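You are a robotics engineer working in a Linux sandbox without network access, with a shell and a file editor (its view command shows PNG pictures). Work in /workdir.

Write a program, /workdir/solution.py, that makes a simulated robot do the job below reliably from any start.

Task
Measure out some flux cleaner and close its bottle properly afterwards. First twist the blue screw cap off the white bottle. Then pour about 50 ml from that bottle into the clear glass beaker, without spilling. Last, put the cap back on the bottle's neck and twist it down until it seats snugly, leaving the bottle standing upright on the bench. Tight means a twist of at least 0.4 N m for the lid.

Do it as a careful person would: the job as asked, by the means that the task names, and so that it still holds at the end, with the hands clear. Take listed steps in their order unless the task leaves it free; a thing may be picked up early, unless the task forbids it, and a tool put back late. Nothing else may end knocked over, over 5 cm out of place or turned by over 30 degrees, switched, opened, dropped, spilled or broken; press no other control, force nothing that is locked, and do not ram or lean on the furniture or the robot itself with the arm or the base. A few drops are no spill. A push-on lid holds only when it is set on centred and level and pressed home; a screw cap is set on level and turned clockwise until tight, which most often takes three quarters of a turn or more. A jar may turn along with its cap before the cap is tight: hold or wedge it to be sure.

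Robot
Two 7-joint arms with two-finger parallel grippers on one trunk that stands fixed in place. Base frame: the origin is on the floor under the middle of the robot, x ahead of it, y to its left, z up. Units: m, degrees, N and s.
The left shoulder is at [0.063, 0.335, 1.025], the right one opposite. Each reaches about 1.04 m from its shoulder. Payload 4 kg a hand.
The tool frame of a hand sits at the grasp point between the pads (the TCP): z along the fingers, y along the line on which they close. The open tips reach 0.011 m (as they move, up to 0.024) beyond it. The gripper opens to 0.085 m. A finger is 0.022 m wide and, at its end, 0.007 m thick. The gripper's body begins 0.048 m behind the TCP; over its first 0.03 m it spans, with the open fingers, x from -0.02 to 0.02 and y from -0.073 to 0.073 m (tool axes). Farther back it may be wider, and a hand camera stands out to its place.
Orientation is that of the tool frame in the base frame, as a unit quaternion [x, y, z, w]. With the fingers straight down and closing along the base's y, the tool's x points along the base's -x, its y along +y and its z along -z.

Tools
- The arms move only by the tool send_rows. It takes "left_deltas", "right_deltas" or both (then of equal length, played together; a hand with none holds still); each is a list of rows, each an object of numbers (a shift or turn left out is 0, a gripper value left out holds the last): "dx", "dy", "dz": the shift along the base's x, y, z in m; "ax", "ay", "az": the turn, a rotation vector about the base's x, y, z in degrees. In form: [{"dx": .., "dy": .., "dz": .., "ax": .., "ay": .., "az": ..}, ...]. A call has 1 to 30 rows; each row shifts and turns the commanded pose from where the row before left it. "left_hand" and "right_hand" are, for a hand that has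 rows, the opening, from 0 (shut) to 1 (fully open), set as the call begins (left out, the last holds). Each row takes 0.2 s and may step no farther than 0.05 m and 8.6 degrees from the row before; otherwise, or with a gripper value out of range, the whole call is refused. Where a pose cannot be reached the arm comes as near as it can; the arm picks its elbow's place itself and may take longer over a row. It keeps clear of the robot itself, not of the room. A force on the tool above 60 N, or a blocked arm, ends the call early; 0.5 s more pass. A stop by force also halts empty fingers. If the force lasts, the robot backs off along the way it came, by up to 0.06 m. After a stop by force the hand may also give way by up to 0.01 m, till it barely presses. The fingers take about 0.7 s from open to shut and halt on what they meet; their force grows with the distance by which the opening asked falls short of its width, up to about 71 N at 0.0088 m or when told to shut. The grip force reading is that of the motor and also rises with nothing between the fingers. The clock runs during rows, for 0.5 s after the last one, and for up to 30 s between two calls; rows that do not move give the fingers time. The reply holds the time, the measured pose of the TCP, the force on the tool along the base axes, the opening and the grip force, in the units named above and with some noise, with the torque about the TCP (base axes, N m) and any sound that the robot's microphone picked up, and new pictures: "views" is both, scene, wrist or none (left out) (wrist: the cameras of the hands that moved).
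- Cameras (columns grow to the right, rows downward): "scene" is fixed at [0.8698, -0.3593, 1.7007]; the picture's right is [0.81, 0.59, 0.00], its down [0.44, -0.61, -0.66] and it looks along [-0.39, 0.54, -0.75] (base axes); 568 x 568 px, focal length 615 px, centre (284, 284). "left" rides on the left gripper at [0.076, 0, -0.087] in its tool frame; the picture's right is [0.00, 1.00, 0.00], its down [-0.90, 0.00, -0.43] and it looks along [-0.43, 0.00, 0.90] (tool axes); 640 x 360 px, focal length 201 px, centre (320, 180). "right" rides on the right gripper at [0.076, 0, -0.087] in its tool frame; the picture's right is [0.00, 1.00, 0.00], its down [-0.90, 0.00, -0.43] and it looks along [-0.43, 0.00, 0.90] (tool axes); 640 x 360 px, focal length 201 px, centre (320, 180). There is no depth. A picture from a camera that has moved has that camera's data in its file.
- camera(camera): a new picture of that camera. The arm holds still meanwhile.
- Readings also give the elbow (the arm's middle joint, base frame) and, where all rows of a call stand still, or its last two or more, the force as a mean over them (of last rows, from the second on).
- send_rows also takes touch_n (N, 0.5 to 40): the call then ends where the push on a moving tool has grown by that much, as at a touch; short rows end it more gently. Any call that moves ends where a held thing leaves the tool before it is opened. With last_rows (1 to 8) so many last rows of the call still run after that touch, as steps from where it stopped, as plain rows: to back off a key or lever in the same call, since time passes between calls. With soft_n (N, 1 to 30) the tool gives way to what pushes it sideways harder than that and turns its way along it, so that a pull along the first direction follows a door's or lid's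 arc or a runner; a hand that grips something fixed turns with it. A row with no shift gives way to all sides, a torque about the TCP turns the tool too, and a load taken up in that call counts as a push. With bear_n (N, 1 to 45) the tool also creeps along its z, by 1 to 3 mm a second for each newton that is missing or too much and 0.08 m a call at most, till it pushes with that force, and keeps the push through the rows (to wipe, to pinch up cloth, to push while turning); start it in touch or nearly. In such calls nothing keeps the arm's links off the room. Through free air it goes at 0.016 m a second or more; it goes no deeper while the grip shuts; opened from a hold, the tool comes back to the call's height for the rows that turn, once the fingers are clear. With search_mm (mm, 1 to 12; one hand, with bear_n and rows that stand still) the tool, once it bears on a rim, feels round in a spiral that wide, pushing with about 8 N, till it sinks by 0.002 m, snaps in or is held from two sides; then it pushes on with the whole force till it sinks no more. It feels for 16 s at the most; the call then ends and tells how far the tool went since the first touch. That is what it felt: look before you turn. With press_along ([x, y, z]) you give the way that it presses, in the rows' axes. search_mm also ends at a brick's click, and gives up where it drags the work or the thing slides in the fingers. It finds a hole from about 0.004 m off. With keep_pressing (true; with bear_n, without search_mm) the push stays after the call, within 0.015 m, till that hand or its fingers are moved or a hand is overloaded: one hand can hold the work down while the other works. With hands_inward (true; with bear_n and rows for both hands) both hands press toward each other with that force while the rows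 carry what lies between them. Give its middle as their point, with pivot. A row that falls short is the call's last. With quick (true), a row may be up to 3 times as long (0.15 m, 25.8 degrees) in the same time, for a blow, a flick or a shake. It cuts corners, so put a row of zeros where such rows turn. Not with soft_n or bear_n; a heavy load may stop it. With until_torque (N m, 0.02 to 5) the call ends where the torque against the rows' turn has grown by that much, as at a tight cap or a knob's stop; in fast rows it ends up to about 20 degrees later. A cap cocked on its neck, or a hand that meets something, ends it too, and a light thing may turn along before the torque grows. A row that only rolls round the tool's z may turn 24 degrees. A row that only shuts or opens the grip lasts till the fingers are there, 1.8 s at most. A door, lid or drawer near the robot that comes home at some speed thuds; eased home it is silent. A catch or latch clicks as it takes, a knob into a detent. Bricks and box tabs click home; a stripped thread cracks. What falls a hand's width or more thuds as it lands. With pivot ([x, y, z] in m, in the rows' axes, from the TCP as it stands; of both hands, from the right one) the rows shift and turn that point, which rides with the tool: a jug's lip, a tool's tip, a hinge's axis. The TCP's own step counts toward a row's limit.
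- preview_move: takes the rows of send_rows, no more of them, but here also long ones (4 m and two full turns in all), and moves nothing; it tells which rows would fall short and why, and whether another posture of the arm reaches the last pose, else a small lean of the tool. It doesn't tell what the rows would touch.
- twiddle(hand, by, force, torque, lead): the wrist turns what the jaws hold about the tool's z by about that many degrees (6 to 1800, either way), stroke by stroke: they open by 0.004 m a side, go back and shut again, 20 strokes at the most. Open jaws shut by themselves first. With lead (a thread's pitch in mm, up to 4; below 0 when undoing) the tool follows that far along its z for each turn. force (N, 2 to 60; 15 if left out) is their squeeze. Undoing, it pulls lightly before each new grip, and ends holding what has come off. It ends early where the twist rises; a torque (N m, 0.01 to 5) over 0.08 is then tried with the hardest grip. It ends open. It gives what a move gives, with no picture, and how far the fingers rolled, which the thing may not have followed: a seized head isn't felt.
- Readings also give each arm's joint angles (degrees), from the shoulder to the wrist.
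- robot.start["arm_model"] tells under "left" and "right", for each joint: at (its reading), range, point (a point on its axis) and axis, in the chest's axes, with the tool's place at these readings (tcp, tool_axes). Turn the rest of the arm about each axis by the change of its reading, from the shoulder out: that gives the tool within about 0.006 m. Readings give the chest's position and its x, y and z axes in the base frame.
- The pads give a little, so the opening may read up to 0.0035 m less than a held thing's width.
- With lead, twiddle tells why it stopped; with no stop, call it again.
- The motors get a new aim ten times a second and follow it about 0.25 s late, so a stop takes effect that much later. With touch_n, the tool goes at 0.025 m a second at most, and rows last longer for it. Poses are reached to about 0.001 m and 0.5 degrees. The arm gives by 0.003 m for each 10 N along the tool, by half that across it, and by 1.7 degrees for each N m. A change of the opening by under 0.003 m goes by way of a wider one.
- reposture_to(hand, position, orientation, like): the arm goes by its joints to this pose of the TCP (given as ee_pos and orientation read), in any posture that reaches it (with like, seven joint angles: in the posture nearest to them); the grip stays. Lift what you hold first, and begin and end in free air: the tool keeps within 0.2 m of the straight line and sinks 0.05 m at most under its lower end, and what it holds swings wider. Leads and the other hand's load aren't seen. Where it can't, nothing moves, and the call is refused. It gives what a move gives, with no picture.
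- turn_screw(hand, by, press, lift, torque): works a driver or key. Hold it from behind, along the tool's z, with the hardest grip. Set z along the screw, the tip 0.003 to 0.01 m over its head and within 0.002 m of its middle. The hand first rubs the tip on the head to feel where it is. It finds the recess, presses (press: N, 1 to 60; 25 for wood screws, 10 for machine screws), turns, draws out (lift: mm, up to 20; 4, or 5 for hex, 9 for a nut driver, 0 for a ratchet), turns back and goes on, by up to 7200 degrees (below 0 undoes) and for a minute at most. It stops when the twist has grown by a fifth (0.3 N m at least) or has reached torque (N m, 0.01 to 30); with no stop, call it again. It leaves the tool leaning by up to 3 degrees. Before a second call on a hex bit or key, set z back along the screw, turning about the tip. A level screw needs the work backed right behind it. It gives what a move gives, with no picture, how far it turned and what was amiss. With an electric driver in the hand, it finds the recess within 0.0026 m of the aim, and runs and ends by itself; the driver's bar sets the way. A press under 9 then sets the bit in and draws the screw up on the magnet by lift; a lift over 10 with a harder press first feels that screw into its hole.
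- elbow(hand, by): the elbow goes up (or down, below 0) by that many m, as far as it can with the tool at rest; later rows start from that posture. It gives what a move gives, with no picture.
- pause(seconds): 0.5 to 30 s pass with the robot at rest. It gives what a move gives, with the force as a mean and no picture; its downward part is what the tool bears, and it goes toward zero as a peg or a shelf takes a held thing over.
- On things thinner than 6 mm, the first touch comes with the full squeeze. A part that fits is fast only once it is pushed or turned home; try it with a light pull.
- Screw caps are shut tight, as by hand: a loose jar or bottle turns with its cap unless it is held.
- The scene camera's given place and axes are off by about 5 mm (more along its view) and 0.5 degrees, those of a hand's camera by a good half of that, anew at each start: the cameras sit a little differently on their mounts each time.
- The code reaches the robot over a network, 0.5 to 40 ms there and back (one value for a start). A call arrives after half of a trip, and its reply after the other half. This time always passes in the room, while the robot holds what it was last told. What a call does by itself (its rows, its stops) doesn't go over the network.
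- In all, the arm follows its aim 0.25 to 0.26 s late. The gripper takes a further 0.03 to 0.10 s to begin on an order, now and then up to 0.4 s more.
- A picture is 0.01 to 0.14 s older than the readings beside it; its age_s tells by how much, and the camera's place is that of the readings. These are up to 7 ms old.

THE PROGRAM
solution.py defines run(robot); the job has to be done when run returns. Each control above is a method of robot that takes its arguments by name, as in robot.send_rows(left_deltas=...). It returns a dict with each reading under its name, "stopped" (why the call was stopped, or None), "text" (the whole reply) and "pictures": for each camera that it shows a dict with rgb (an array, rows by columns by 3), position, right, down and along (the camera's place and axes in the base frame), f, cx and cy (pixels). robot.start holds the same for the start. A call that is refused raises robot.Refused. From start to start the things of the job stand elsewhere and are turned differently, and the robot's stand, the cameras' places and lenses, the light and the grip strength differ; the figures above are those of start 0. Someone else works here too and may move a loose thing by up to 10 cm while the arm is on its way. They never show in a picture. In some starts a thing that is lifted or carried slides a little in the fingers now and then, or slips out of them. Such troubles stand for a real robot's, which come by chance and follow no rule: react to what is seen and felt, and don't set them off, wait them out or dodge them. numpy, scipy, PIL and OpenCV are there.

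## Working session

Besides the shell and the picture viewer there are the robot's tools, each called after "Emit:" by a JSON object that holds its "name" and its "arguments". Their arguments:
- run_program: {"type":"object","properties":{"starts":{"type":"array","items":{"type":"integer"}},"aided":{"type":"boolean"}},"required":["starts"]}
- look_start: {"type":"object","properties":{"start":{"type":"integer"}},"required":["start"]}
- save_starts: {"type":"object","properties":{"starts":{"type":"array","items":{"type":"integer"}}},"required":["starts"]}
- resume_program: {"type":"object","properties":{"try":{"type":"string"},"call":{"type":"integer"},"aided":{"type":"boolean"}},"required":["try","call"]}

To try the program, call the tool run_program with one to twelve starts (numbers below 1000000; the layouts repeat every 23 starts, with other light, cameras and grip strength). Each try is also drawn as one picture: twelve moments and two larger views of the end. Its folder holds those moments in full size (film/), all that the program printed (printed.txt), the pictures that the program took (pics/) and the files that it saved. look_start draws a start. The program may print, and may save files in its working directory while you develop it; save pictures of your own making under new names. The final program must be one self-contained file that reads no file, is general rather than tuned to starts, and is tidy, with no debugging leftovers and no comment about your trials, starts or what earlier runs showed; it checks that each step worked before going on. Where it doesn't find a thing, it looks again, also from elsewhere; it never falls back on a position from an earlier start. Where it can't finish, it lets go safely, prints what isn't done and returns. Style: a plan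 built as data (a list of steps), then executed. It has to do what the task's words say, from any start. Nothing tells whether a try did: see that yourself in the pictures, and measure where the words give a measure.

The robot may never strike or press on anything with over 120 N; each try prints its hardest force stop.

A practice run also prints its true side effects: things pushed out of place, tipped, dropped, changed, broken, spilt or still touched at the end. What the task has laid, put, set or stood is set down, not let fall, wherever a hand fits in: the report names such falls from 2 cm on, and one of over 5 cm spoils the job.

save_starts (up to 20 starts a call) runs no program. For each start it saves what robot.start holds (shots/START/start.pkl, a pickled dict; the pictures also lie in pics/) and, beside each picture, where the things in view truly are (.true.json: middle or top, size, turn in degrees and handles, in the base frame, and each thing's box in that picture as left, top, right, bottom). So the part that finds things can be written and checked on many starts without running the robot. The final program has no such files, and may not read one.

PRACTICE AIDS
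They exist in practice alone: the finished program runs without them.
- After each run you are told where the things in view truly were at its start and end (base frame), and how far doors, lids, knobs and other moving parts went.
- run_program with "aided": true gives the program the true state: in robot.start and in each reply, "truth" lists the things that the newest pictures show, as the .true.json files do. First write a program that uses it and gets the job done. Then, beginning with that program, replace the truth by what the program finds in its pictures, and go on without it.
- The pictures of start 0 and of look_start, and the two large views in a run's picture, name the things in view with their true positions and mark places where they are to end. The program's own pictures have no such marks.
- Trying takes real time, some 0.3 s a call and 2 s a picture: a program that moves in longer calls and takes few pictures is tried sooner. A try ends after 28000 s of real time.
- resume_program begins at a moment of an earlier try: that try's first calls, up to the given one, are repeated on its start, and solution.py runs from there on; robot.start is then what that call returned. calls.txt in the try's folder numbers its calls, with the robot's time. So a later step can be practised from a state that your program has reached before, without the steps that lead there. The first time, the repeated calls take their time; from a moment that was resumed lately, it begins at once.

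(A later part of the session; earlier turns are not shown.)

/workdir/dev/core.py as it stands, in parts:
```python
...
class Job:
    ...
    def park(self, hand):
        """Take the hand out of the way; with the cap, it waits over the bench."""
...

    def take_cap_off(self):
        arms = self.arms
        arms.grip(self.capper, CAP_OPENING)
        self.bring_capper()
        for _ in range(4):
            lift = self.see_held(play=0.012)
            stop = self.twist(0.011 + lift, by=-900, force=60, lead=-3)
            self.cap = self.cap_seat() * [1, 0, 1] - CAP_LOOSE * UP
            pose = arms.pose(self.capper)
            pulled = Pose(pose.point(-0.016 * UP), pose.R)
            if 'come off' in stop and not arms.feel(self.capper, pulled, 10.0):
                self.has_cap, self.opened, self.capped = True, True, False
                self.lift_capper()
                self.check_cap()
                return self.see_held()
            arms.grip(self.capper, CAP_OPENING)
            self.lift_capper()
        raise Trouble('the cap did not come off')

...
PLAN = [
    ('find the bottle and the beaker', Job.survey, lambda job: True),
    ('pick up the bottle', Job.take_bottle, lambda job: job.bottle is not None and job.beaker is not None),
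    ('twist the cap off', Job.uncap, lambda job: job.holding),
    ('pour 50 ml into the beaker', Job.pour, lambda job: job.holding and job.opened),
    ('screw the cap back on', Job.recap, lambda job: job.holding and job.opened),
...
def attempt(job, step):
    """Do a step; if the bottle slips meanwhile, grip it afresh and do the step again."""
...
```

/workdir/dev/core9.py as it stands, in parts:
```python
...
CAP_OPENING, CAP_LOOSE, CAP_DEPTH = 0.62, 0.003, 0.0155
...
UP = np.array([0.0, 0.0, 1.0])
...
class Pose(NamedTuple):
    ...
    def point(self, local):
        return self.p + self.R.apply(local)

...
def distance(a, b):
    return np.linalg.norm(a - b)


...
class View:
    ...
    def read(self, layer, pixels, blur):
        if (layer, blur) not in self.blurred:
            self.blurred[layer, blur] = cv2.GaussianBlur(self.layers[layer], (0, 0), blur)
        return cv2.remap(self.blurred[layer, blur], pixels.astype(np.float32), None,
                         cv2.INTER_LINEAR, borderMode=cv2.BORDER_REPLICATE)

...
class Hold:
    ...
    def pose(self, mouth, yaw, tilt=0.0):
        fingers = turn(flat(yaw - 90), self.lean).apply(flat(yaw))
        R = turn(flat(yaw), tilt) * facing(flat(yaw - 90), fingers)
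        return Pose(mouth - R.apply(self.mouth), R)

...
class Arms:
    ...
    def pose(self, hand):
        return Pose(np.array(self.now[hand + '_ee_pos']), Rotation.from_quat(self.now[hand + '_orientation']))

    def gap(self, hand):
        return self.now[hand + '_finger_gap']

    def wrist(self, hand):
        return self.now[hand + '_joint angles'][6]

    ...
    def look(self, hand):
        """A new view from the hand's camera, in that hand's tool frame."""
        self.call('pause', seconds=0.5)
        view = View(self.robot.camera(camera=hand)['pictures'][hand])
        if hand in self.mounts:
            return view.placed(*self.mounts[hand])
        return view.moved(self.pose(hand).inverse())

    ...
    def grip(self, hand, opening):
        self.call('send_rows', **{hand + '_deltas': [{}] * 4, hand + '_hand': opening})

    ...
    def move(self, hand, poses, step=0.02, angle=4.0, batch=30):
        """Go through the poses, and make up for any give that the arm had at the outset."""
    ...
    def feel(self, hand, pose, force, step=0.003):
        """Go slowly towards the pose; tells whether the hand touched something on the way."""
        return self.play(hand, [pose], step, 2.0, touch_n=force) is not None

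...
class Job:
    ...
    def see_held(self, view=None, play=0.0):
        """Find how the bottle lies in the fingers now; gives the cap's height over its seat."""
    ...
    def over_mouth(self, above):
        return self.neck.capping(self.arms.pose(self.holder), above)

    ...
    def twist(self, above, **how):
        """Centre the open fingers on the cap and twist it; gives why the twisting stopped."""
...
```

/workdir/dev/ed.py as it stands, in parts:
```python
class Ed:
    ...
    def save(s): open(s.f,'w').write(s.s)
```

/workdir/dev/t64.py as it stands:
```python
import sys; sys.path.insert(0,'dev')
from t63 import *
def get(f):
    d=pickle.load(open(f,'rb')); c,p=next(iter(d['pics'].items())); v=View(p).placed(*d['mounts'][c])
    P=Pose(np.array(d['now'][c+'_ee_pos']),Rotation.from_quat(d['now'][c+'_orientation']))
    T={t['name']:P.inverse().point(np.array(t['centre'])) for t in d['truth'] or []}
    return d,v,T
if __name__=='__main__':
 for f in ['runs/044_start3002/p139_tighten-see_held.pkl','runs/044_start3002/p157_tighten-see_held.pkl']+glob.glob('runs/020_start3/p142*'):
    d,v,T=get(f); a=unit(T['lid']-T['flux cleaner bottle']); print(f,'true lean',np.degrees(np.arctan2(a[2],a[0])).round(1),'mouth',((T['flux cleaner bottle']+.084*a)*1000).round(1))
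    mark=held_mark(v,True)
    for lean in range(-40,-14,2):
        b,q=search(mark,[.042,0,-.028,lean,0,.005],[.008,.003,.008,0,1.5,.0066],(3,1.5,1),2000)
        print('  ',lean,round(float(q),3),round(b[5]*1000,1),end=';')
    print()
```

Emit:
{"name": "run_program", "arguments": {"starts": [0,1,2,4,5,6,8,9,10,11], "aided": true}}

```text
start 0: the program ran to its end; ended at 739 s after 123 calls; force stops 0; side effects: wash tipped; wash is still touched; wash/cap is still touched; picture: runs/049_start0/film.png
truly, at the start (base frame, m): flux cleaner bottle middle [0.782, 0.13, 0.984], turned 20.0 degrees; lab beaker middle [0.729, -0.005, 0.947], turned -136.0 degrees
truly, at the end (base frame, m): flux cleaner bottle middle [0.694, 0.109, 1.021], turned 0.0 degrees; lab beaker middle [0.729, -0.005, 0.947], turned -136.0 degrees; lid middle [0.74, -0.497, 1.166], turned 20.0 degrees; lot card middle [0.71, 0.32, 0.9], turned -93.0 degrees; steel parts dish middle [0.76, -0.152, 0.921], turned -90.0 degrees; magnifying glass middle [0.74, -0.68, 0.909], turned -95.0 degrees; ink pad middle [0.94, 0.35, 0.908], turned -90.0 degrees; desk fan vanes middle [1.034, -0.714, 1.165], turned to 0.0 degrees (shut 0.0, open 180.0); flux cleaner spray bottle middle [1.06, 0.228, 1.012], turned -90.0 degrees; flux cleaner spray bottle trigger middle [1.06, 0.259, 1.08], turned to -0.0 degrees (shut 0.0, open 20.0); lot card middle [0.71, 0.48, 0.9], turned -88.0 degrees; desk fan speed dial middle [1.006, -0.709, 0.947], turned to 0.0 degrees (shut 0.0, open 120.0); desk fan middle [1.075, -0.721, 1.099], turned -100.0 degrees
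truly, parts that move: flux cleaner spray bottle trigger turns from 0 (shut) to 20 (open) degrees: -0 at the start, -0 to -0 on the way, -0 at the end; left side bench drawer slides from 0 (shut) to 415 (open) mm: 0 at the start, 0 to 0 on the way, 0 at the end; right side bench drawer slides from 0 (shut) to 415 (open) mm: 0 at the start, 0 to 0 on the way, 0 at the end; desk fan vanes turns from 0 (shut) to 180 (open) degrees: 0 at the start, 0 to 0 on the way, 0 at the end; desk fan speed dial turns from 0 (shut) to 120 (open) degrees: 0 at the start, 0 to 0 on the way, 0 at the end
W [2.43 2.43 2.42 2.39 2.43 2.44 2.45 2.49] [2.04 2.   2.   2.06 2.02 1.97 2.03 1.98] ml 54.5 model 55.5
Done: about 56 ml poured, cap tight, bottle standing.

start 1: the program ran to its end; ended at 724 s after 149 calls; force stops 0; side effects: wash tipped; wash is still touched; wash/cap is still touched; picture: runs/049_start1/film.png
truly, at the start (base frame, m): flux cleaner bottle middle [0.724, -0.019, 0.984], turned 13.0 degrees; lab beaker middle [0.928, -0.022, 0.947], turned -125.0 degrees; lot card middle [0.56, 0.27, 0.9], turned -93.0 degrees; lid middle [0.724, -0.019, 1.063], turned 13.0 degrees
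truly, at the end (base frame, m): flux cleaner bottle middle [0.879, -0.134, 1.021], turned 11.0 degrees; lab beaker middle [0.928, -0.022, 0.947], turned -125.0 degrees; lid middle [0.739, 0.496, 1.17], turned 29.0 degrees; steel parts dish middle [0.737, -0.27, 0.921], turned -90.0 degrees; rubber stamp middle [0.76, 0.43, 0.939], turned -90.0 degrees; flux cleaner spray bottle middle [1.037, 0.11, 1.012], turned -90.0 degrees; flux cleaner spray bottle trigger middle [1.037, 0.141, 1.08], turned to -0.0 degrees (shut 0.0, open 20.0); lot card middle [0.56, 0.43, 0.9], turned -88.0 degrees; ink pad middle [0.79, 0.3, 0.908], turned -90.0 degrees; sponge middle [0.95, 0.45, 0.916]; parts scale middle [0.61, 0.67, 0.909], turned -90.0 degrees; parts scale tare button middle [0.524, 0.615, 0.919], slid to -0.0 (shut 0.0, open 0.002); nail brush middle [0.95, 0.65, 0.917], turned 0.0 degrees; lot card middle [0.56, 0.27, 0.9], turned -93.0 degrees
truly, parts that move: parts scale tare button slides from 0 (shut) to 2 (open) mm: -0 at the start, -0 to -0 on the way, -0 at the end; flux cleaner spray bottle trigger turns from 0 (shut) to 20 (open) degrees: -0 at the start, -0 to -0 on the way, -0 at the end
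W [2.45 2.4  2.4  2.4  2.4  2.42 2.43 2.44] [2.01 2.04 2.04 1.96 2.04 1.99 2.03 2.07] ml 51.0 model 49.1
Done: about 49 ml poured, cap tight, bottle standing.

start 2: the program ran to its end; ended at 687 s after 116 calls; force stops 0; side effects: wash tipped; wash is still touched; wash/cap is still touched; picture: runs/049_start2/film.png
truly, at the start (base frame, m): flux cleaner bottle middle [0.763, 0.131, 0.984], turned -114.0 degrees; lab beaker middle [0.779, -0.07, 0.947], turned -132.0 degrees
truly, at the end (base frame, m): flux cleaner bottle middle [0.753, 0.046, 1.021], turned -137.0 degrees; lab beaker middle [0.779, -0.07, 0.947], turned -132.0 degrees; lid middle [0.737, -0.496, 1.17], turned -136.0 degrees; marker pen middle [0.72, -0.5, 0.909], turned -70.0 degrees; flux cleaner spray bottle middle [1.031, 0.11, 1.012], turned -90.0 degrees; flux cleaner spray bottle trigger middle [1.031, 0.141, 1.08], turned to -0.0 degrees (shut 0.0, open 20.0); ink pad middle [0.94, 0.3, 0.908], turned -90.0 degrees; magnifying glass middle [0.74, -0.73, 0.909], turned -95.0 degrees; lot card middle [0.71, 0.43, 0.9], turned -88.0 degrees; desk fan vanes middle [1.034, -0.764, 1.165], turned to 0.0 degrees (shut 0.0, open 180.0); rubber stamp middle [0.91, 0.43, 0.939], turned -90.0 degrees
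truly, parts that move: flux cleaner spray bottle trigger turns from 0 (shut) to 20 (open) degrees: -0 at the start, -0 to -0 on the way, -0 at the end; left side bench drawer slides from 0 (shut) to 415 (open) mm: 0 at the start, 0 to 0 on the way, 0 at the end; right side bench drawer slides from 0 (shut) to 415 (open) mm: 0 at the start, 0 to 0 on the way, 0 at the end; desk fan vanes turns from 0 (shut) to 180 (open) degrees: 0 at the start, 0 to 0 on the way, 0 at the end; desk fan speed dial turns from 0 (shut) to 120 (open) degrees: 0 at the start, 0 to 0 on the way, 0 at the end
W [2.43 2.42 2.47 2.44 2.49 2.48 2.46 2.41] [2.09 2.08 2.15 2.11 2.06 2.07 2.06 2.07] ml 46.9 model 50.5
Done: about 51 ml poured, cap tight, bottle standing.

start 4: the program ran to its end; ended at 749 s after 154 calls; force stops 0; side effects: wash tipped; wash is still touched; wash/cap is still touched; picture: runs/049_start4/film.png
truly, at the start (base frame, m): flux cleaner bottle middle [0.632, 0.268, 0.984], turned -3.0 degrees; lab beaker middle [0.646, 0.058, 0.947], turned -52.0 degrees; lid middle [0.632, 0.268, 1.063], turned -3.0 degrees; steel parts dish middle [0.696, -0.22, 0.921], turned -90.0 degrees
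truly, at the end (base frame, m): flux cleaner bottle middle [0.626, -0.059, 1.021], turned 7.0 degrees; lab beaker middle [0.646, 0.058, 0.947], turned -52.0 degrees; lid middle [0.734, 0.493, 1.176], turned -18.0 degrees; steel parts dish middle [0.696, -0.22, 0.921], turned -90.0 degrees; lot card middle [0.71, 0.48, 0.9], turned -88.0 degrees; rubber stamp middle [0.91, 0.48, 0.939], turned -90.0 degrees; parts scale tare button middle [0.674, 0.665, 0.919], slid to -0.0 (shut 0.0, open 0.002); lot card middle [0.71, 0.32, 0.9], turned -93.0 degrees; parts scale middle [0.76, 0.72, 0.909], turned -90.0 degrees; ink pad middle [0.94, 0.35, 0.908], turned -90.0 degrees; flux cleaner spray bottle trigger middle [0.996, 0.191, 1.08], turned to -0.0 degrees (shut 0.0, open 20.0); left side bench drawer middle [0.787, 0.404, 0.778], slid to 0.0 (shut 0.0, open 0.415); marker pen middle [0.72, -0.45, 0.909], turned -70.0 degrees; flux cleaner spray bottle middle [0.996, 0.16, 1.012], turned -90.0 degrees
truly, parts that move: flux cleaner spray bottle trigger turns from 0 (shut) to 20 (open) degrees: -0 at the start, -0 to -0 on the way, -0 at the end; left side bench drawer slides from 0 (shut) to 415 (open) mm: 0 at the start, 0 to 0 on the way, 0 at the end; parts scale tare button slides from 0 (shut) to 2 (open) mm: -0 at the start, -0 to -0 on the way, -0 at the end
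W [2.4  2.41 2.43 2.46 2.47 2.47 2.43 2.48] [2.03 2.1  2.05 2.07 2.07 2.06 2.04 2.09] ml 49.0 model 49.3
Done: about 49 ml poured, cap tight, bottle standing.

start 5: the program ran to its end; ended at 663 s after 109 calls; force stops 0; side effects: wash tipped; wash is still touched; wash/cap is still touched; picture: runs/049_start5/film.png
truly, at the start (base frame, m): flux cleaner bottle middle [0.651, 0.014, 0.984], turned 74.0 degrees; lab beaker middle [0.837, -0.073, 0.947], turned -96.0 degrees; lid middle [0.651, 0.014, 1.063], turned 74.0 degrees; marker pen middle [0.57, -0.3, 0.909], turned -70.0 degrees; steel parts dish middle [0.61, -0.118, 0.921], turned -90.0 degrees
truly, at the end (base frame, m): flux cleaner bottle middle [0.79, -0.184, 1.02], turned 37.0 degrees; lab beaker middle [0.837, -0.073, 0.947], turned -96.0 degrees; steel parts dish middle [0.61, -0.118, 0.921], turned -90.0 degrees; marker pen middle [0.57, -0.3, 0.909], turned -70.0 degrees; ink pad middle [0.79, 0.5, 0.908], turned -90.0 degrees; flux cleaner spray bottle trigger middle [0.91, 0.292, 1.08], turned to -0.0 degrees (shut 0.0, open 20.0); rubber stamp middle [0.76, 0.63, 0.939], turned -90.0 degrees; desk fan plug middle [1.088, -0.2, 1.09], turned -90.0 degrees; desk fan cord middle [1.044, -0.337, 0.927]; lot card middle [0.56, 0.47, 0.9], turned -93.0 degrees; flux cleaner spray bottle middle [0.91, 0.261, 1.012], turned -90.0 degrees; lot card middle [0.56, 0.63, 0.9], turned -88.0 degrees; sponge middle [0.95, 0.65, 0.916]; desk fan speed dial middle [0.856, -0.559, 0.947], turned to 0.0 degrees (shut 0.0, open 120.0); desk fan middle [0.925, -0.571, 1.099], turned -100.0 degrees; desk fan vanes middle [0.884, -0.564, 1.165], turned to 0.0 degrees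 (shut 0.0, open 180.0)
truly, parts that move: flux cleaner spray bottle trigger turns from 0 (shut) to 20 (open) degrees: -0 at the start, -0 to -0 on the way, -0 at the end; desk fan vanes turns from 0 (shut) to 180 (open) degrees: 0 at the start, 0 to 0 on the way, 0 at the end; desk fan speed dial turns from 0 (shut) to 120 (open) degrees: 0 at the start, 0 to 0 on the way, 0 at the end
W [2.44 2.44 2.48 2.44 2.5  2.37 2.44 2.47] [2.08 2.08 2.04 2.11 2.09 2.04 2.05 2.02] ml 49.5 model 51.1
Done: about 51 ml poured, cap tight, bottle standing.

start 6: the program ran to its end; ended at 685 s after 116 calls; force stops 0; side effects: wash tipped; wash is still touched; wash/cap is still touched; picture: runs/049_start6/film.png
truly, at the start (base frame, m): flux cleaner bottle middle [0.814, 0.093, 0.984], turned -80.0 degrees; lab beaker middle [0.831, -0.052, 0.947], turned -133.0 degrees; steel parts dish middle [0.683, -0.17, 0.921], turned -90.0 degrees
truly, at the end (base frame, m): flux cleaner bottle middle [0.777, 0.055, 1.021], turned -62.0 degrees; lab beaker middle [0.831, -0.052, 0.947], turned -133.0 degrees; lid middle [0.739, -0.497, 1.167], turned -108.0 degrees; flux cleaner spray bottle middle [0.983, 0.21, 1.012], turned -90.0 degrees; steel parts dish middle [0.683, -0.17, 0.921], turned -90.0 degrees; marker pen middle [0.72, -0.4, 0.909], turned -70.0 degrees; flux cleaner spray bottle trigger middle [0.983, 0.241, 1.08], turned to -0.0 degrees (shut 0.0, open 20.0); magnifying glass middle [0.74, -0.63, 0.909], turned -95.0 degrees; desk fan vanes middle [1.034, -0.664, 1.165], turned to 0.0 degrees (shut 0.0, open 180.0); ink pad middle [0.94, 0.4, 0.908], turned -90.0 degrees; desk fan speed dial middle [1.006, -0.659, 0.947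], turned to 0.0 degrees (shut 0.0, open 120.0); desk fan middle [1.075, -0.671, 1.099], turned -100.0 degrees
truly, parts that move: flux cleaner spray bottle trigger turns from 0 (shut) to 20 (open) degrees: -0 at the start, -0 to -0 on the way, -0 at the end; right side bench drawer slides from 0 (shut) to 415 (open) mm: 0 at the start, 0 to 0 on the way, 0 at the end; desk fan vanes turns from 0 (shut) to 180 (open) degrees: 0 at the start, 0 to 0 on the way, 0 at the end; desk fan speed dial turns from 0 (shut) to 120 (open) degrees: 0 at the start, 0 to 0 on the way, 0 at the end
W [2.47 2.46 2.42 2.48 2.49 2.44 2.45 2.44] [2.12 2.09 2.09 2.1  2.13 2.1  2.1  2.11] ml 45.3 model 48.4
Done: about 48 ml poured, cap tight, bottle standing.

start 8: the program ran to its end; ended at 714 s after 115 calls; force stops 0; side effects: wash tipped; wash is still touched; wash/cap is still touched; picture: runs/049_start8/film.png
truly, at the start (base frame, m): flux cleaner bottle middle [0.892, 0.23, 0.984], turned 142.0 degrees; lab beaker middle [0.687, -0.012, 0.947], turned -38.0 degrees
truly, at the end (base frame, m): flux cleaner bottle middle [0.66, 0.103, 1.021], turned 133.0 degrees; lab beaker middle [0.687, -0.012, 0.947], turned -38.0 degrees; lid middle [0.737, -0.497, 1.169], turned 103.0 degrees; marker pen middle [0.72, -0.4, 0.909], turned -70.0 degrees; steel parts dish middle [0.727, -0.17, 0.921], turned -90.0 degrees; lot card middle [0.71, 0.37, 0.9], turned -93.0 degrees; magnifying glass middle [0.74, -0.63, 0.909], turned -95.0 degrees; desk fan vanes middle [1.034, -0.664, 1.165], turned to 0.0 degrees (shut 0.0, open 180.0); flux cleaner spray bottle middle [1.027, 0.21, 1.012], turned -90.0 degrees; flux cleaner spray bottle trigger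 middle [1.027, 0.241, 1.08], turned to -0.0 degrees (shut 0.0, open 20.0); desk fan speed dial middle [1.006, -0.659, 0.947], turned to 0.0 degrees (shut 0.0, open 120.0); ink pad middle [0.94, 0.4, 0.908], turned -90.0 degrees; desk fan middle [1.075, -0.671, 1.099], turned -100.0 degrees
truly, parts that move: flux cleaner spray bottle trigger turns from 0 (shut) to 20 (open) degrees: -0 at the start, -0 to -0 on the way, -0 at the end; left side bench drawer slides from 0 (shut) to 415 (open) mm: 0 at the start, 0 to 0 on the way, 0 at the end; right side bench drawer slides from 0 (shut) to 415 (open) mm: 0 at the start, 0 to 0 on the way, 0 at the end; desk fan vanes turns from 0 (shut) to 180 (open) degrees: 0 at the start, 0 to 0 on the way, 0 at the end; desk fan speed dial turns from 0 (shut) to 120 (open) degrees: 0 at the start, 0 to 0 on the way, 0 at the end
W [2.43 2.47 2.41 2.44 2.42 2.43 2.42 2.47] [2.05 2.06 2.03 2.13 2.   2.02 2.05 2.08] ml 49.5 model 47.9
Done: about 48 ml poured, cap tight, bottle standing.

start 9: the program ran to its end; ended at 663 s after 111 calls; force stops 0; side effects: wash tipped; wash is still touched; wash/cap is still touched; picture: runs/049_start9/film.png
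truly, at the start (base frame, m): flux cleaner bottle middle [0.84, 0.088, 0.984], turned 135.0 degrees; lab beaker middle [0.957, -0.022, 0.947], turned -124.0 degrees; lot card middle [0.56, 0.37, 0.9], turned -93.0 degrees; marker pen middle [0.57, -0.4, 0.909], turned -70.0 degrees
truly, at the end (base frame, m): flux cleaner bottle middle [0.905, -0.134, 1.02], turned 137.0 degrees; lab beaker middle [0.957, -0.022, 0.947], turned -124.0 degrees; lid middle [0.739, 0.499, 1.17], turned 141.0 degrees; steel parts dish middle [0.755, -0.17, 0.921], turned -90.0 degrees; desk fan plug middle [1.088, -0.3, 1.09], turned -90.0 degrees; rubber stamp middle [0.76, 0.53, 0.939], turned -90.0 degrees; ink pad middle [0.79, 0.4, 0.908], turned -90.0 degrees; lot card middle [0.56, 0.53, 0.9], turned -88.0 degrees; sponge middle [0.95, 0.55, 0.916]; lot card middle [0.56, 0.37, 0.9], turned -93.0 degrees; flux cleaner spray bottle middle [1.055, 0.21, 1.012], turned -90.0 degrees; desk fan cord middle [1.044, -0.437, 0.927]; flux cleaner spray bottle trigger middle [1.055, 0.241, 1.08], turned to -0.0 degrees (shut 0.0, open 20.0); parts scale tare button middle [0.524, 0.715, 0.919], slid to -0.0 (shut 0.0, open 0.002); parts scale middle [0.61, 0.77, 0.909], turned -90.0 degrees; nail brush middle [0.95, 0.75, 0.917], turned 0.0 degrees
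truly, parts that move: flux cleaner spray bottle trigger turns from 0 (shut) to 20 (open) degrees: -0 at the start, -0 to -0 on the way, -0 at the end; parts scale tare button slides from 0 (shut) to 2 (open) mm: -0 at the start, -0 to -0 on the way, -0 at the end
W [2.41 2.42 2.46 2.5  2.47 2.44 2.41 2.42] [1.99 2.06 1.99 2.05 2.02 2.03 2.04 2.03] ml 53.5 model 51.6
Done: about 52 ml poured, cap tight, bottle standing.

start 10: the program ran to its end; ended at 711 s after 142 calls; force stops 0; side effects: wash tipped; wash is still touched; wash/cap is still touched; picture: runs/049_start10/film.png
truly, at the start (base frame, m): flux cleaner bottle middle [0.837, -0.059, 0.984], turned 87.0 degrees; lab beaker middle [0.873, 0.041, 0.947], turned -87.0 degrees
truly, at the end (base frame, m): flux cleaner bottle middle [0.838, -0.074, 1.022], turned 35.0 degrees; lab beaker middle [0.873, 0.041, 0.947], turned -87.0 degrees; lid middle [0.732, 0.493, 1.177], turned 75.0 degrees; flux cleaner spray bottle middle [0.982, 0.11, 1.012], turned -90.0 degrees; flux cleaner spray bottle trigger middle [0.982, 0.141, 1.08], turned to -0.0 degrees (shut 0.0, open 20.0); steel parts dish middle [0.682, -0.27, 0.921], turned -90.0 degrees; lot card middle [0.71, 0.43, 0.9], turned -88.0 degrees; parts scale tare button middle [0.674, 0.615, 0.919], slid to -0.0 (shut 0.0, open 0.002); rubber stamp middle [0.91, 0.43, 0.939], turned -90.0 degrees; parts scale middle [0.76, 0.67, 0.909], turned -90.0 degrees; lot card middle [0.71, 0.27, 0.9], turned -93.0 degrees; ink pad middle [0.94, 0.3, 0.908], turned -90.0 degrees; left side bench drawer middle [0.787, 0.354, 0.778], slid to 0.0 (shut 0.0, open 0.415)
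truly, parts that move: flux cleaner spray bottle trigger turns from 0 (shut) to 20 (open) degrees: -0 at the start, -0 to -0 on the way, -0 at the end; left side bench drawer slides from 0 (shut) to 415 (open) mm: 0 at the start, 0 to 0 on the way, 0 at the end; parts scale tare button slides from 0 (shut) to 2 (open) mm: -0 at the start, -0 to -0 on the way, -0 at the end
W [2.45 2.45 2.44 2.4  2.43 2.47 2.46 2.43] [2.07 2.04 2.1  2.08 2.13 2.08 2.08 2.07] ml 46.5 model 49.9
Done: about 50 ml poured, cap tight, bottle standing.

start 11: the program ran to its end; ended at 439 s after 89 calls; force stops 0; side effects: wash is still touched; picture: runs/049_start11/film.png
truly, at the start (base frame, m): flux cleaner bottle middle [0.852, -0.071, 0.984], turned -42.0 degrees; lab beaker middle [0.804, -0.281, 0.947], turned 106.0 degrees
truly, at the end (base frame, m): flux cleaner bottle middle [0.708, 0.284, 1.06], turned 18.0 degrees; lab beaker middle [0.804, -0.281, 0.947], turned 106.0 degrees; lid middle [0.682, 0.3, 1.136], turned -54.0 degrees; lot card middle [0.71, 0.32, 0.9], turned -93.0 degrees; lot card middle [0.71, 0.48, 0.9], turned -88.0 degrees; ink pad middle [0.94, 0.35, 0.908], turned -90.0 degrees; flux cleaner spray bottle trigger middle [0.974, 0.191, 1.08], turned to -0.0 degrees (shut 0.0, open 20.0); flux cleaner spray bottle middle [0.974, 0.16, 1.012], turned -90.0 degrees; rubber stamp middle [0.91, 0.48, 0.939], turned -90.0 degrees; left side bench drawer middle [0.787, 0.404, 0.778], slid to 0.0 (shut 0.0, open 0.415); parts scale tare button middle [0.674, 0.665, 0.919], slid to -0.0 (shut 0.0, open 0.002)
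truly, parts that move: flux cleaner spray bottle trigger turns from 0 (shut) to 20 (open) degrees: -0 at the start, -0 to -0 on the way, -0 at the end; left side bench drawer slides from 0 (shut) to 415 (open) mm: 0 at the start, 0 to 0 on the way, 0 at the end; parts scale tare button slides from 0 (shut) to 2 (open) mm: -0 at the start, -0 to -0 on the way, -0 at the end
  return _methods._mean(a, axis=axis, dtype=dtype,
  ret = ret.dtype.type(ret / rcount)
W [] [2.49 2.49 2.49 2.52 2.49 2.5  2.54 2.46] ml nan model 0.0
Not done: twist the cap off (the cap did not come off).
Not done: pour 50 ml into the beaker (an earlier step failed).
```

```bash
cd /workdir && cp dev/core.py solution.py && grep -v "scan\|fit_mount\|raise_elbow" runs/049_start11/log.txt | cut -c1-235 | head -50; ls runs/049_start11/*.pkl | xargs -n1 basename | tr '\n' ' '
```

```text
    11 choose_hands right
    15 reposture right like [  3.  30. -20. 115.   0. -40.  15.] got [10.4, 27.6, -10.2, 102.7, -4.0, -28.0, 8.3]
    17 fit_standing err [0.82 0.5 ] q 0.30
    25 fit_standing err [2.05 1.49] q 0.34
    29 fit_standing err [-0.09  0.  ] q 0.33
31 44.8 take_bottle send_rows  flux IN HAND [-3.7 -0.2 -0.5] tilt 0;  
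    34 fit_held mouth [ 78.19   0.54 -17.82] lean -12.2 roll 0.4 lift 0.0 q 0.36 err [-0.52  0.67  0.02] gap 0.067
    43 carry [17.6, 56.8, -46.6, 66.0, 30.6, -5.6, 8.8]
    46 fit_held mouth [ 78.21   0.5  -17.78] lean -12.9 roll 0.3 lift 0.0 q 0.34 err [ 0.  -0.4  1.2] gap 0.067
    46 present [0.68 0.3  1.14]
    49 bring_capper [5.2, 27.4, 20.6, 48.5, -23.8, 87.5, 128.1]
    51 fit_held mouth [ 78.21   0.46 -17.84] lean -12.7 roll 0.2 lift 0.0 q 0.32 err [ 0.12 -0.17  0.99] gap 0.067 truelift 0.9
54 125.2 take_cap_off/twist twiddle  it turns too hard, or the strokes slip, at about 1.68 N m ['fingers rolled: -318.0', 'strokes: 6']
    59 fit_held mouth [ 77.98  -0.24 -18.02] lean -11.8 roll -0.3 lift 3.3 q 0.33 err [-0.45 -0.1  -0.4 ] gap 0.0664 truelift 3.2
62 148.3 take_cap_off/twist twiddle  it turns too hard, or the strokes slip, at about 1.41 N m ['fingers rolled: -13.0', 'strokes: 2']
    67 fit_held mouth [ 78.02  -0.04 -17.47] lean -12.0 roll -0.1 lift 3.1 q 0.32 err [-0.33  0.13  0.78] gap 0.0651 truelift 2.9
70 170.1 take_cap_off/twist twiddle  it turns too hard, or the strokes slip, at about 1.48 N m ['fingers rolled: -6.0', 'strokes: 2']
    75 fit_held mouth [ 77.96  -0.04 -17.31] lean -12.1 roll -0.2 lift 3.2 q 0.32 err [-0.35  0.2   0.96] gap 0.0651 truelift 2.9
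78 191.2 take_cap_off/twist twiddle  it turns too hard, or the strokes slip, at about 1.48 N m ['fingers rolled: -6.0', 'strokes: 2']
!!! TROUBLE 81 Trouble ('the cap did not come off',) ['uncap', 'take_cap_off'] [-6.3, 28.7, -2.8, 46.8, -11.6, 86.2, 127.6] [23.1, 55.8, -30.6, 67.8, 32.9, -15.0, 18.2]
!!! TROUBLE 81 Trouble ('an earlier step failed',) [] [-6.3, 28.7, -2.8, 46.8, -11.6, 86.2, 127.6] [23.1, 55.8, -30.6, 67.8, 32.9, -15.0, 18.2]
82 225.9  pause  force [0.02, 0.03, -2.49]  
83 256.4  pause  force [0.02, -0.01, -2.49]  
84 286.9  pause  force [0.0, 0.01, -2.49]  
85 317.4  pause  force [0.01, -0.03, -2.52]  
86 347.9  pause  force [0.03, 0.05, -2.49]  
87 378.4  pause  force [-0.02, 0.03, -2.5]  
88 408.9  pause  force [-0.01, 0.03, -2.54]  
89 439.4  pause  force [0.01, 0.04, -2.46]  
END 439.4
p000_start.pkl p004_go_to_lookout-calibrate.pkl p007_go_to_lookout-calibrate.pkl p009_survey.pkl p011_survey.pkl p017_reach_for_bottle-see_standing.pkl p018_beaker_has_moved-all_views.pkl p020_beaker_has_moved-all_views.pkl p022_beaker_has_moved-all_views.pkl p025_reach_for_bottle-see_standing.pkl p029_reach_for_bottle-see_standing.pkl p034_check_hold-see_held.pkl p046_check_hold-see_held.pkl p051_take_cap_off-see_held.pkl p059_take_cap_off-see_held.pkl p067_take_cap_off-see_held.pkl p075_take_cap_off-see_held.pkl 
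```

```bash
cd /workdir && cat > dev/t67.py <<'E'
import sys; sys.path.insert(0,'dev')
from t64 import *
tiles=[]
for n in (51,59,67,75):
    f=glob.glob(f'runs/049_start11/p{n:03d}*.pkl')[0]; d,v,T=get(f)
    print(n,{k:(x*1000).round(1) for k,x in T.items() if k in('lid','flux cleaner bottle')},[(t['name'][:4],t.get('tilt'),t.get('turn',t.get('yaw'))) for t in d['truth'] if t['name'] in('lid','flux cleaner bottle')], d['now']['left_joint angles'])
    tiles.append(cv2.resize(np.asarray(next(iter(d['pics'].values()))['rgb'])[:240,220:420],None,fx=1.7,fy=1.7))
print([t for t in d['truth'] if t['name']=='lid'])
Image.fromarray(np.hstack(tiles)).save('dev/m.png')
E
python dev/t67.py; sed -n 47,82p runs/049_start11/calls.txt | tr '\n' ';'; grep -h "twiddle" runs/*/log.txt | grep take_cap_off | sed 's/.*twiddle//; s/lid IN HAND[^;]*;//; s/flux IN HAND[^;]*;//; s/lid IN HAND[^;]*;//' | sort | uniq -c | sort -rn | head -20
```

```text
51 {'flux cleaner bottle': array([-3.8,  0.3, -0.3]), 'lid': array([ 74.2,   0.5, -17.3])} [('flux', 22, 3.0), ('lid', 22, 3.0)] [5.2, 27.4, 20.7, 48.5, -23.8, 87.5, 128.1]
59 {'flux cleaner bottle': array([-3.8,  0.4, -0.4]), 'lid': array([ 76.6,   0.1, -17.5])} [('flux', 22, 12.0), ('lid', 22, -61.0)] [-3.8, 28.5, 0.8, 46.3, -12.0, 87.0, 123.8]
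67 {'flux cleaner bottle': array([-3.8, -0. , -0.7]), 'lid': array([ 76.4,   0.3, -17.2])} [('flux', 22, 17.0), ('lid', 22, -55.0)] [-4.9, 28.1, 0.2, 47.5, -13.1, 85.8, 127.2]
75 {'flux cleaner bottle': array([-3.8,  0.1, -0.7]), 'lid': array([ 76.4,   0.4, -17.2])} [('flux', 22, 17.0), ('lid', 22, -54.0)] [-5.5, 28.5, -1.4, 46.6, -12.1, 86.8, 127.2]
[{'name': 'lid', 'centre': [0.682, 0.3, 1.136], 'size': [0.034, 0.034, 0.016], 'yaw': -54.0, 'tilt': 22, 'foot_top_z': [1.121, 1.152]}]
47 64.3 s send_rows;48 67.4 s send_rows;49 68.3 s send_rows;50 69.3 s pause;51 69.3 s camera;52 71.5 s send_rows;53 72.2 s send_rows;54 125.2 s twiddle;55 126.5 s send_rows;56 128.0 s send_rows;57 131.0 s send_rows;58 132.0 s pause;59 132.0 s camera;60 134.1 s send_rows;61 134.8 s send_rows;62 148.3 s twiddle;63 149.7 s send_rows;64 151.2 s send_rows;65 152.5 s send_rows;66 153.5 s pause;67 153.6 s camera;68 155.7 s send_rows;69 156.5 s send_rows;70 170.1 s twiddle;71 171.4 s send_rows;72 172.9 s send_rows;73 174.2 s send_rows;74 175.2 s pause;75 175.2 s camera;76 177.3 s send_rows;77 178.0 s send_rows;78 191.2 s twiddle;79 192.5 s send_rows;80 194.0 s send_rows;81 195.4 s send_rows;82 225.9 s pause;     44    it has come off its thread and is still held ['fingers rolled: -301.0', 'strokes: 3']
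     29    it has come off its thread and is still held ['fingers rolled: -391.0', 'strokes: 4']
     13   it has come off its thread and is still held ['fingers rolled: -301.0', 'strokes: 3']
     11   it has come off its thread and is still held ['fingers rolled: -391.0', 'strokes: 4']
      6    it has come off its thread and is still held ['fingers rolled: -281.0', 'strokes: 3']
      2   it turns too hard, or the strokes slip, at about 1.48 N m ['fingers rolled: -6.0', 'strokes: 2']
      1   it turns too hard, or the strokes slip, at about 1.68 N m ['fingers rolled: -318.0', 'strokes: 6']
      1   it turns too hard, or the strokes slip, at about 1.41 N m ['fingers rolled: -13.0', 'strokes: 2']
      1   it has come off its thread and is still held ['fingers rolled: -281.0', 'strokes: 3']
      1    it has come off its thread and is still held ['fingers rolled: -571.0', 'strokes: 5']
      1    it has come off its thread and is still held ['fingers rolled: -290.0', 'strokes: 2']
      1    it has come off its thread and is still held ['fingers rolled: -281.0', 'strokes: 5']
      1    it has come off its thread and is still held ['fingers rolled: -141.0', 'strokes: 2']
      1     it has come off its thread and is still held ['fingers rolled: -391.0', 'strokes: 4']
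      1     it has come off its thread and is still held ['fingers rolled: -301.0', 'strokes: 3']
      1     it has come off its thread and is still held ['fingers rolled: -281.0', 'strokes: 3']
```

View /workdir/dev/m.png

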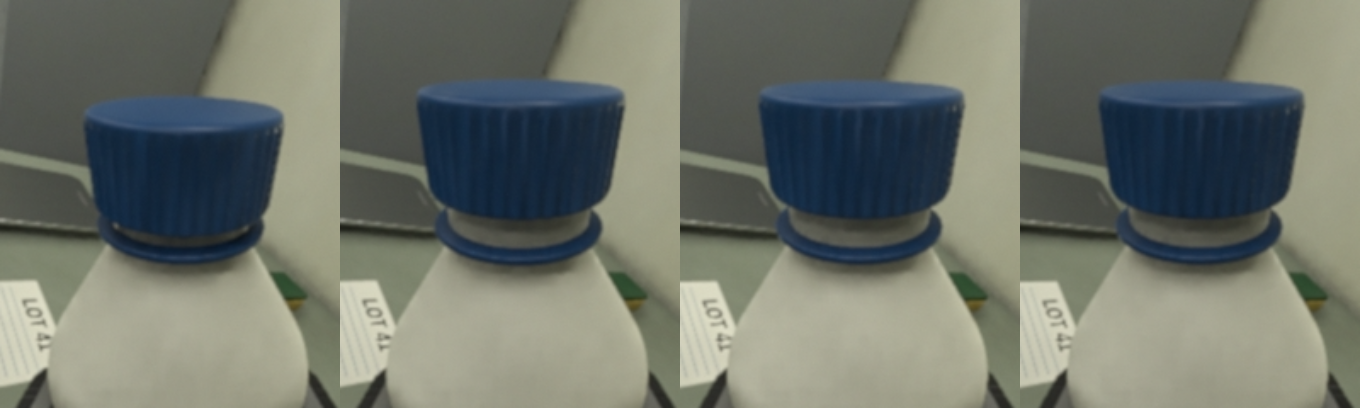

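```bash
cd /workdir && cp dev/core9.py dev/core.py && cat > dev/res11.py <<'E'
def lid(a):
    T = {t['name']: t for t in a.robot.camera(camera='right')['truth']}
    b, l = T['flux cleaner bottle'], T['lid']
    return 'lift %.1f rel yaw %.0f' % (np.linalg.norm(np.array(l['centre']) - b['centre']) * 1000 - 79, (l['yaw'] - b['yaw']) % 360)
def setup(robot):
    job = Job(robot); a = job.arms
    sh = [np.array(l.split('[')[1].split(']')[0].split(), float) for l in MOUNTS]
    for h, s in zip(('left', 'right'), sh):
        v = a.look(h); a.mounts[h] = v.place + s / 1000, v.axes
    job.holder, job.capper, job.repostured, job.holding = 'right', 'left', {'right'}, True
    job.free_wrist = a.wrist('left')
    return job, a
E
grep fit_mount runs/049_start11/log.txt | python -c "import sys; print('MOUNTS =', repr(sys.stdin.read().strip().split('\n')))" >> dev/res11.py
cat > dev/exp.py <<'E'
def _run(robot):
    job, a = setup(robot)
    lift = job.see_held(play=0.012); print(lid(a))
    for step in (0.008, 0.003): a.move('left', [job.over_mouth(0.011 + lift)], step)
    a.grip('left', 0.0); print('gripped', a.now['left_ft_force'], a.now['left_ft_torque'], a.gap('left'))
    p = a.pose('left')
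    print('pull stopped', a.feel('left', Pose(p.point(-0.016 * UP), p.R), 10.0), a.now['left_ft_force'], distance(a.pose('left').p, p.p), lid(a))
    a.grip('left', CAP_OPENING); print(lid(a))
    for by in (60, -900):
        print(by, job.twist(0.011 + lift, by=by, force=30 if by > 0 else 60, lead=3 * int(np.sign(by))), [l for l in a.now['text'].split('\n') if l.startswith(('fing', 'strok'))], lid(a))
        if by > 0: a.grip('left', CAP_OPENING)
E
cat dev/core.py dev/hook.py dev/res11.py dev/exp.py > solution.py; python -c "import solution"; rm -f log.txt
```

```text
(no output)
```

Emit:
{"name": "resume_program", "arguments": {"try": "049_start11", "call": 58, "aided": true}}

```text
start 11: the program ran to its end; ended at 189 s after 23 calls; force stops 0; side effects: wash is still touched; picture: runs/050_start11/film.png
truly, at the start (base frame, m): flux cleaner bottle middle [0.852, -0.071, 0.984], turned -42.0 degrees; lab beaker middle [0.804, -0.281, 0.947], turned 106.0 degrees
truly, at the end (base frame, m): flux cleaner bottle middle [0.708, 0.285, 1.06], turned 17.0 degrees; lab beaker middle [0.804, -0.281, 0.947], turned 106.0 degrees; lot card middle [0.71, 0.32, 0.9], turned -93.0 degrees; lot card middle [0.71, 0.48, 0.9], turned -88.0 degrees; ink pad middle [0.94, 0.35, 0.908], turned -90.0 degrees; flux cleaner spray bottle trigger middle [0.974, 0.191, 1.08], turned to -0.0 degrees (shut 0.0, open 20.0); lid middle [0.87, 0.482, 0.908], turned -149.0 degrees; flux cleaner spray bottle middle [0.974, 0.16, 1.012], turned -90.0 degrees; rubber stamp middle [0.911, 0.48, 0.939], turned -91.0 degrees; parts scale tare button middle [0.674, 0.665, 0.919], slid to -0.0 (shut 0.0, open 0.002)
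truly, parts that move: flux cleaner spray bottle trigger turns from 0 (shut) to 20 (open) degrees: -0 at the start, -0 to -0 on the way, -0 at the end; right side bench drawer slides from 0 (shut) to 415 (open) mm: 0 at the start, 0 to 0 on the way, 0 at the end; left side bench drawer slides from 0 (shut) to 415 (open) mm: 0 at the start, 0 to 0 on the way, 0 at the end; parts scale tare button slides from 0 (shut) to 2 (open) mm: -0 at the start, -0 to -0 on the way, -0 at the end
lift 3.2 rel yaw 287
gripped [0.4, -0.1, 0.3] [-0.01, -0.01, 0.03] 0.0336
pull stopped False [0.7, 0.1, -0.7] 0.01641036257978469 lift 20.2 rel yaw 287
lift 218.6 rel yaw 199
60 it turns too hard, or the strokes slip, at about 1.21 N m ['fingers rolled: 2.0', 'strokes: 4'] lift 219.8 rel yaw 197
-900 it turns too hard, or the strokes slip, at about 1.13 N m ['fingers rolled: -6.0', 'strokes: 2'] lift 217.9 rel yaw 194
```

```bash
cd /workdir && python - <<'E'
s=open('dev/core.py').read()
def rep(a,b):
    global s
    assert s.count(a)==1,a; s=s.replace(a,b)
rep('''    def take_cap_off(self):
        arms = self.arms
''','''    def take_cap_off(self):
        """Twist the cap as far as it goes, and lift it off if a light pull finds it free."""
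        arms = self.arms
''')
rep('''            stop = self.twist(0.011 + lift, by=-900, force=60, lead=-3)
''','''            if 'come off' not in self.twist(0.011 + lift, by=-900, force=60, lead=-3):
                arms.grip(self.capper, 0.0)
''')
rep('''            pulled = Pose(pose.point(-0.016 * UP), pose.R)
            if 'come off' in stop and not arms.feel(self.capper, pulled, 10.0):
''','''            if not arms.feel(self.capper, Pose(pose.point(-0.016 * UP), pose.R), 10.0):
''')
open('dev/core.py','w').write(s)
E
cat > dev/exp.py <<'E'
def _run(robot):
    job, a = setup(robot)
    robot.start = dict(robot.start); robot.start['left_joint angles'] = [28.1, 2.3, -2.4, 74.8, 0.1, 102.9, 149.5]; robot.start['right_joint angles'] = [32.2, 9.9, -5.8, 66.1, 1.0, 104.0, 142.4]
    job.bottle, job.beaker, job.spray, job.yaw = np.array([.852, -.071, .9]), np.array([.81, -.28, .9]), np.array([.974, .16, .9]), 18.0
    job.see_held(play=0.012); job.take_cap_off(); job.park('left'); print('cap', job.cap, lid(a) if 0 else '')
    for name, step, ready in PLAN[3:]: attempt(job, step); print('ok', name)
    print(job.poured)
E
cat dev/core.py dev/hook.py dev/res11.py dev/exp.py > solution.py; python -c "import solution"; rm -f log.txt
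```

```text
(no output)
```

Emit:
{"name": "resume_program", "arguments": {"try": "049_start11", "call": 58, "aided": true}}

```text
start 11: the program ran to its end; ended at 396 s after 122 calls; force stops 0; side effects: none; picture: runs/051_start11/film.png
truly, at the start (base frame, m): flux cleaner bottle middle [0.852, -0.071, 0.984], turned -42.0 degrees; lab beaker middle [0.804, -0.281, 0.947], turned 106.0 degrees
truly, at the end (base frame, m): flux cleaner bottle middle [0.852, -0.071, 0.984], turned -26.0 degrees; lab beaker middle [0.804, -0.281, 0.947], turned 106.0 degrees; lid middle [0.852, -0.071, 1.063], turned -22.0 degrees; steel parts dish middle [0.674, -0.22, 0.921], turned -90.0 degrees; flux cleaner spray bottle middle [0.974, 0.16, 1.012], turned -90.0 degrees; flux cleaner spray bottle trigger middle [0.974, 0.191, 1.08], turned to -0.0 degrees (shut 0.0, open 20.0); marker pen middle [0.72, -0.45, 0.909], turned -70.0 degrees; lot card middle [0.71, 0.32, 0.9], turned -93.0 degrees
truly, parts that move: flux cleaner spray bottle trigger turns from 0 (shut) to 20 (open) degrees: -0 at the start, -0 to -0 on the way, -0 at the end; parts scale tare button slides from 0 (shut) to 2 (open) mm: -0 at the start, -0 to -0 on the way, -0 at the end; desk fan vanes turns from 0 (shut) to 180 (open) degrees: 0 at the start, 0 to 0 on the way, 0 at the end
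cap [0.   0.   0.02] 
ok pour 50 ml into the beaker
ok screw the cap back on
ok stand the bottle on the bench
ok clear the hands
52.098950155329085
```

```bash
cd /workdir && cp dev/core.py dev/core10.py && cp dev/core.py solution.py && awk 'length>112' solution.py; grep "twiddle\|see_cap\|TROUBLE\|truelift" runs/051_start11/log.txt | cut -c1-200
```

```text
    6 fit_held mouth [ 78.83  -0.27 -17.86] lean -11.9 roll -0.3 lift 3.2 q 0.33 err [ 0.58 -0.18  0.13] gap 0.0667 truelift 3.2
    9 fit_held mouth [ 78.8   -0.24 -17.84] lean -11.9 roll -0.3 lift 3.3 q 0.33 err [ 0.6  -0.09  0.09] gap 0.0667 truelift 3.2
12 154.7 take_cap_off/twist twiddle  it turns too hard, or the strokes slip, at about 1.45 N m ['fingers rolled: -13.0', 'strokes: 2']
    86 see_cap lift 2.8 q 0.26 seat [ 0.53  0.14 14.45] cap [ 0.31  0.   11.62] true [ 0.84 -0.21 12.1 ]
    89 fit_held mouth [ 63.41   0.01 -34.38] lean -18.8 roll 0.1 lift 3.1 q 0.30 err [ 0.57 -0.49  0.24] gap 0.0646 truelift 3.2
92 352.6 tighten/twist twiddle  the twist at the wrist rose to the torque asked for ['fingers rolled: 248.0', 'strokes: 5']
    98 fit_held mouth [ 63.43  -0.01 -34.48] lean -18.9 roll 0.1 lift 0.0 q 0.30 err [ 0.64 -0.47  0.3 ] gap 0.0646 truelift 0.1
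```

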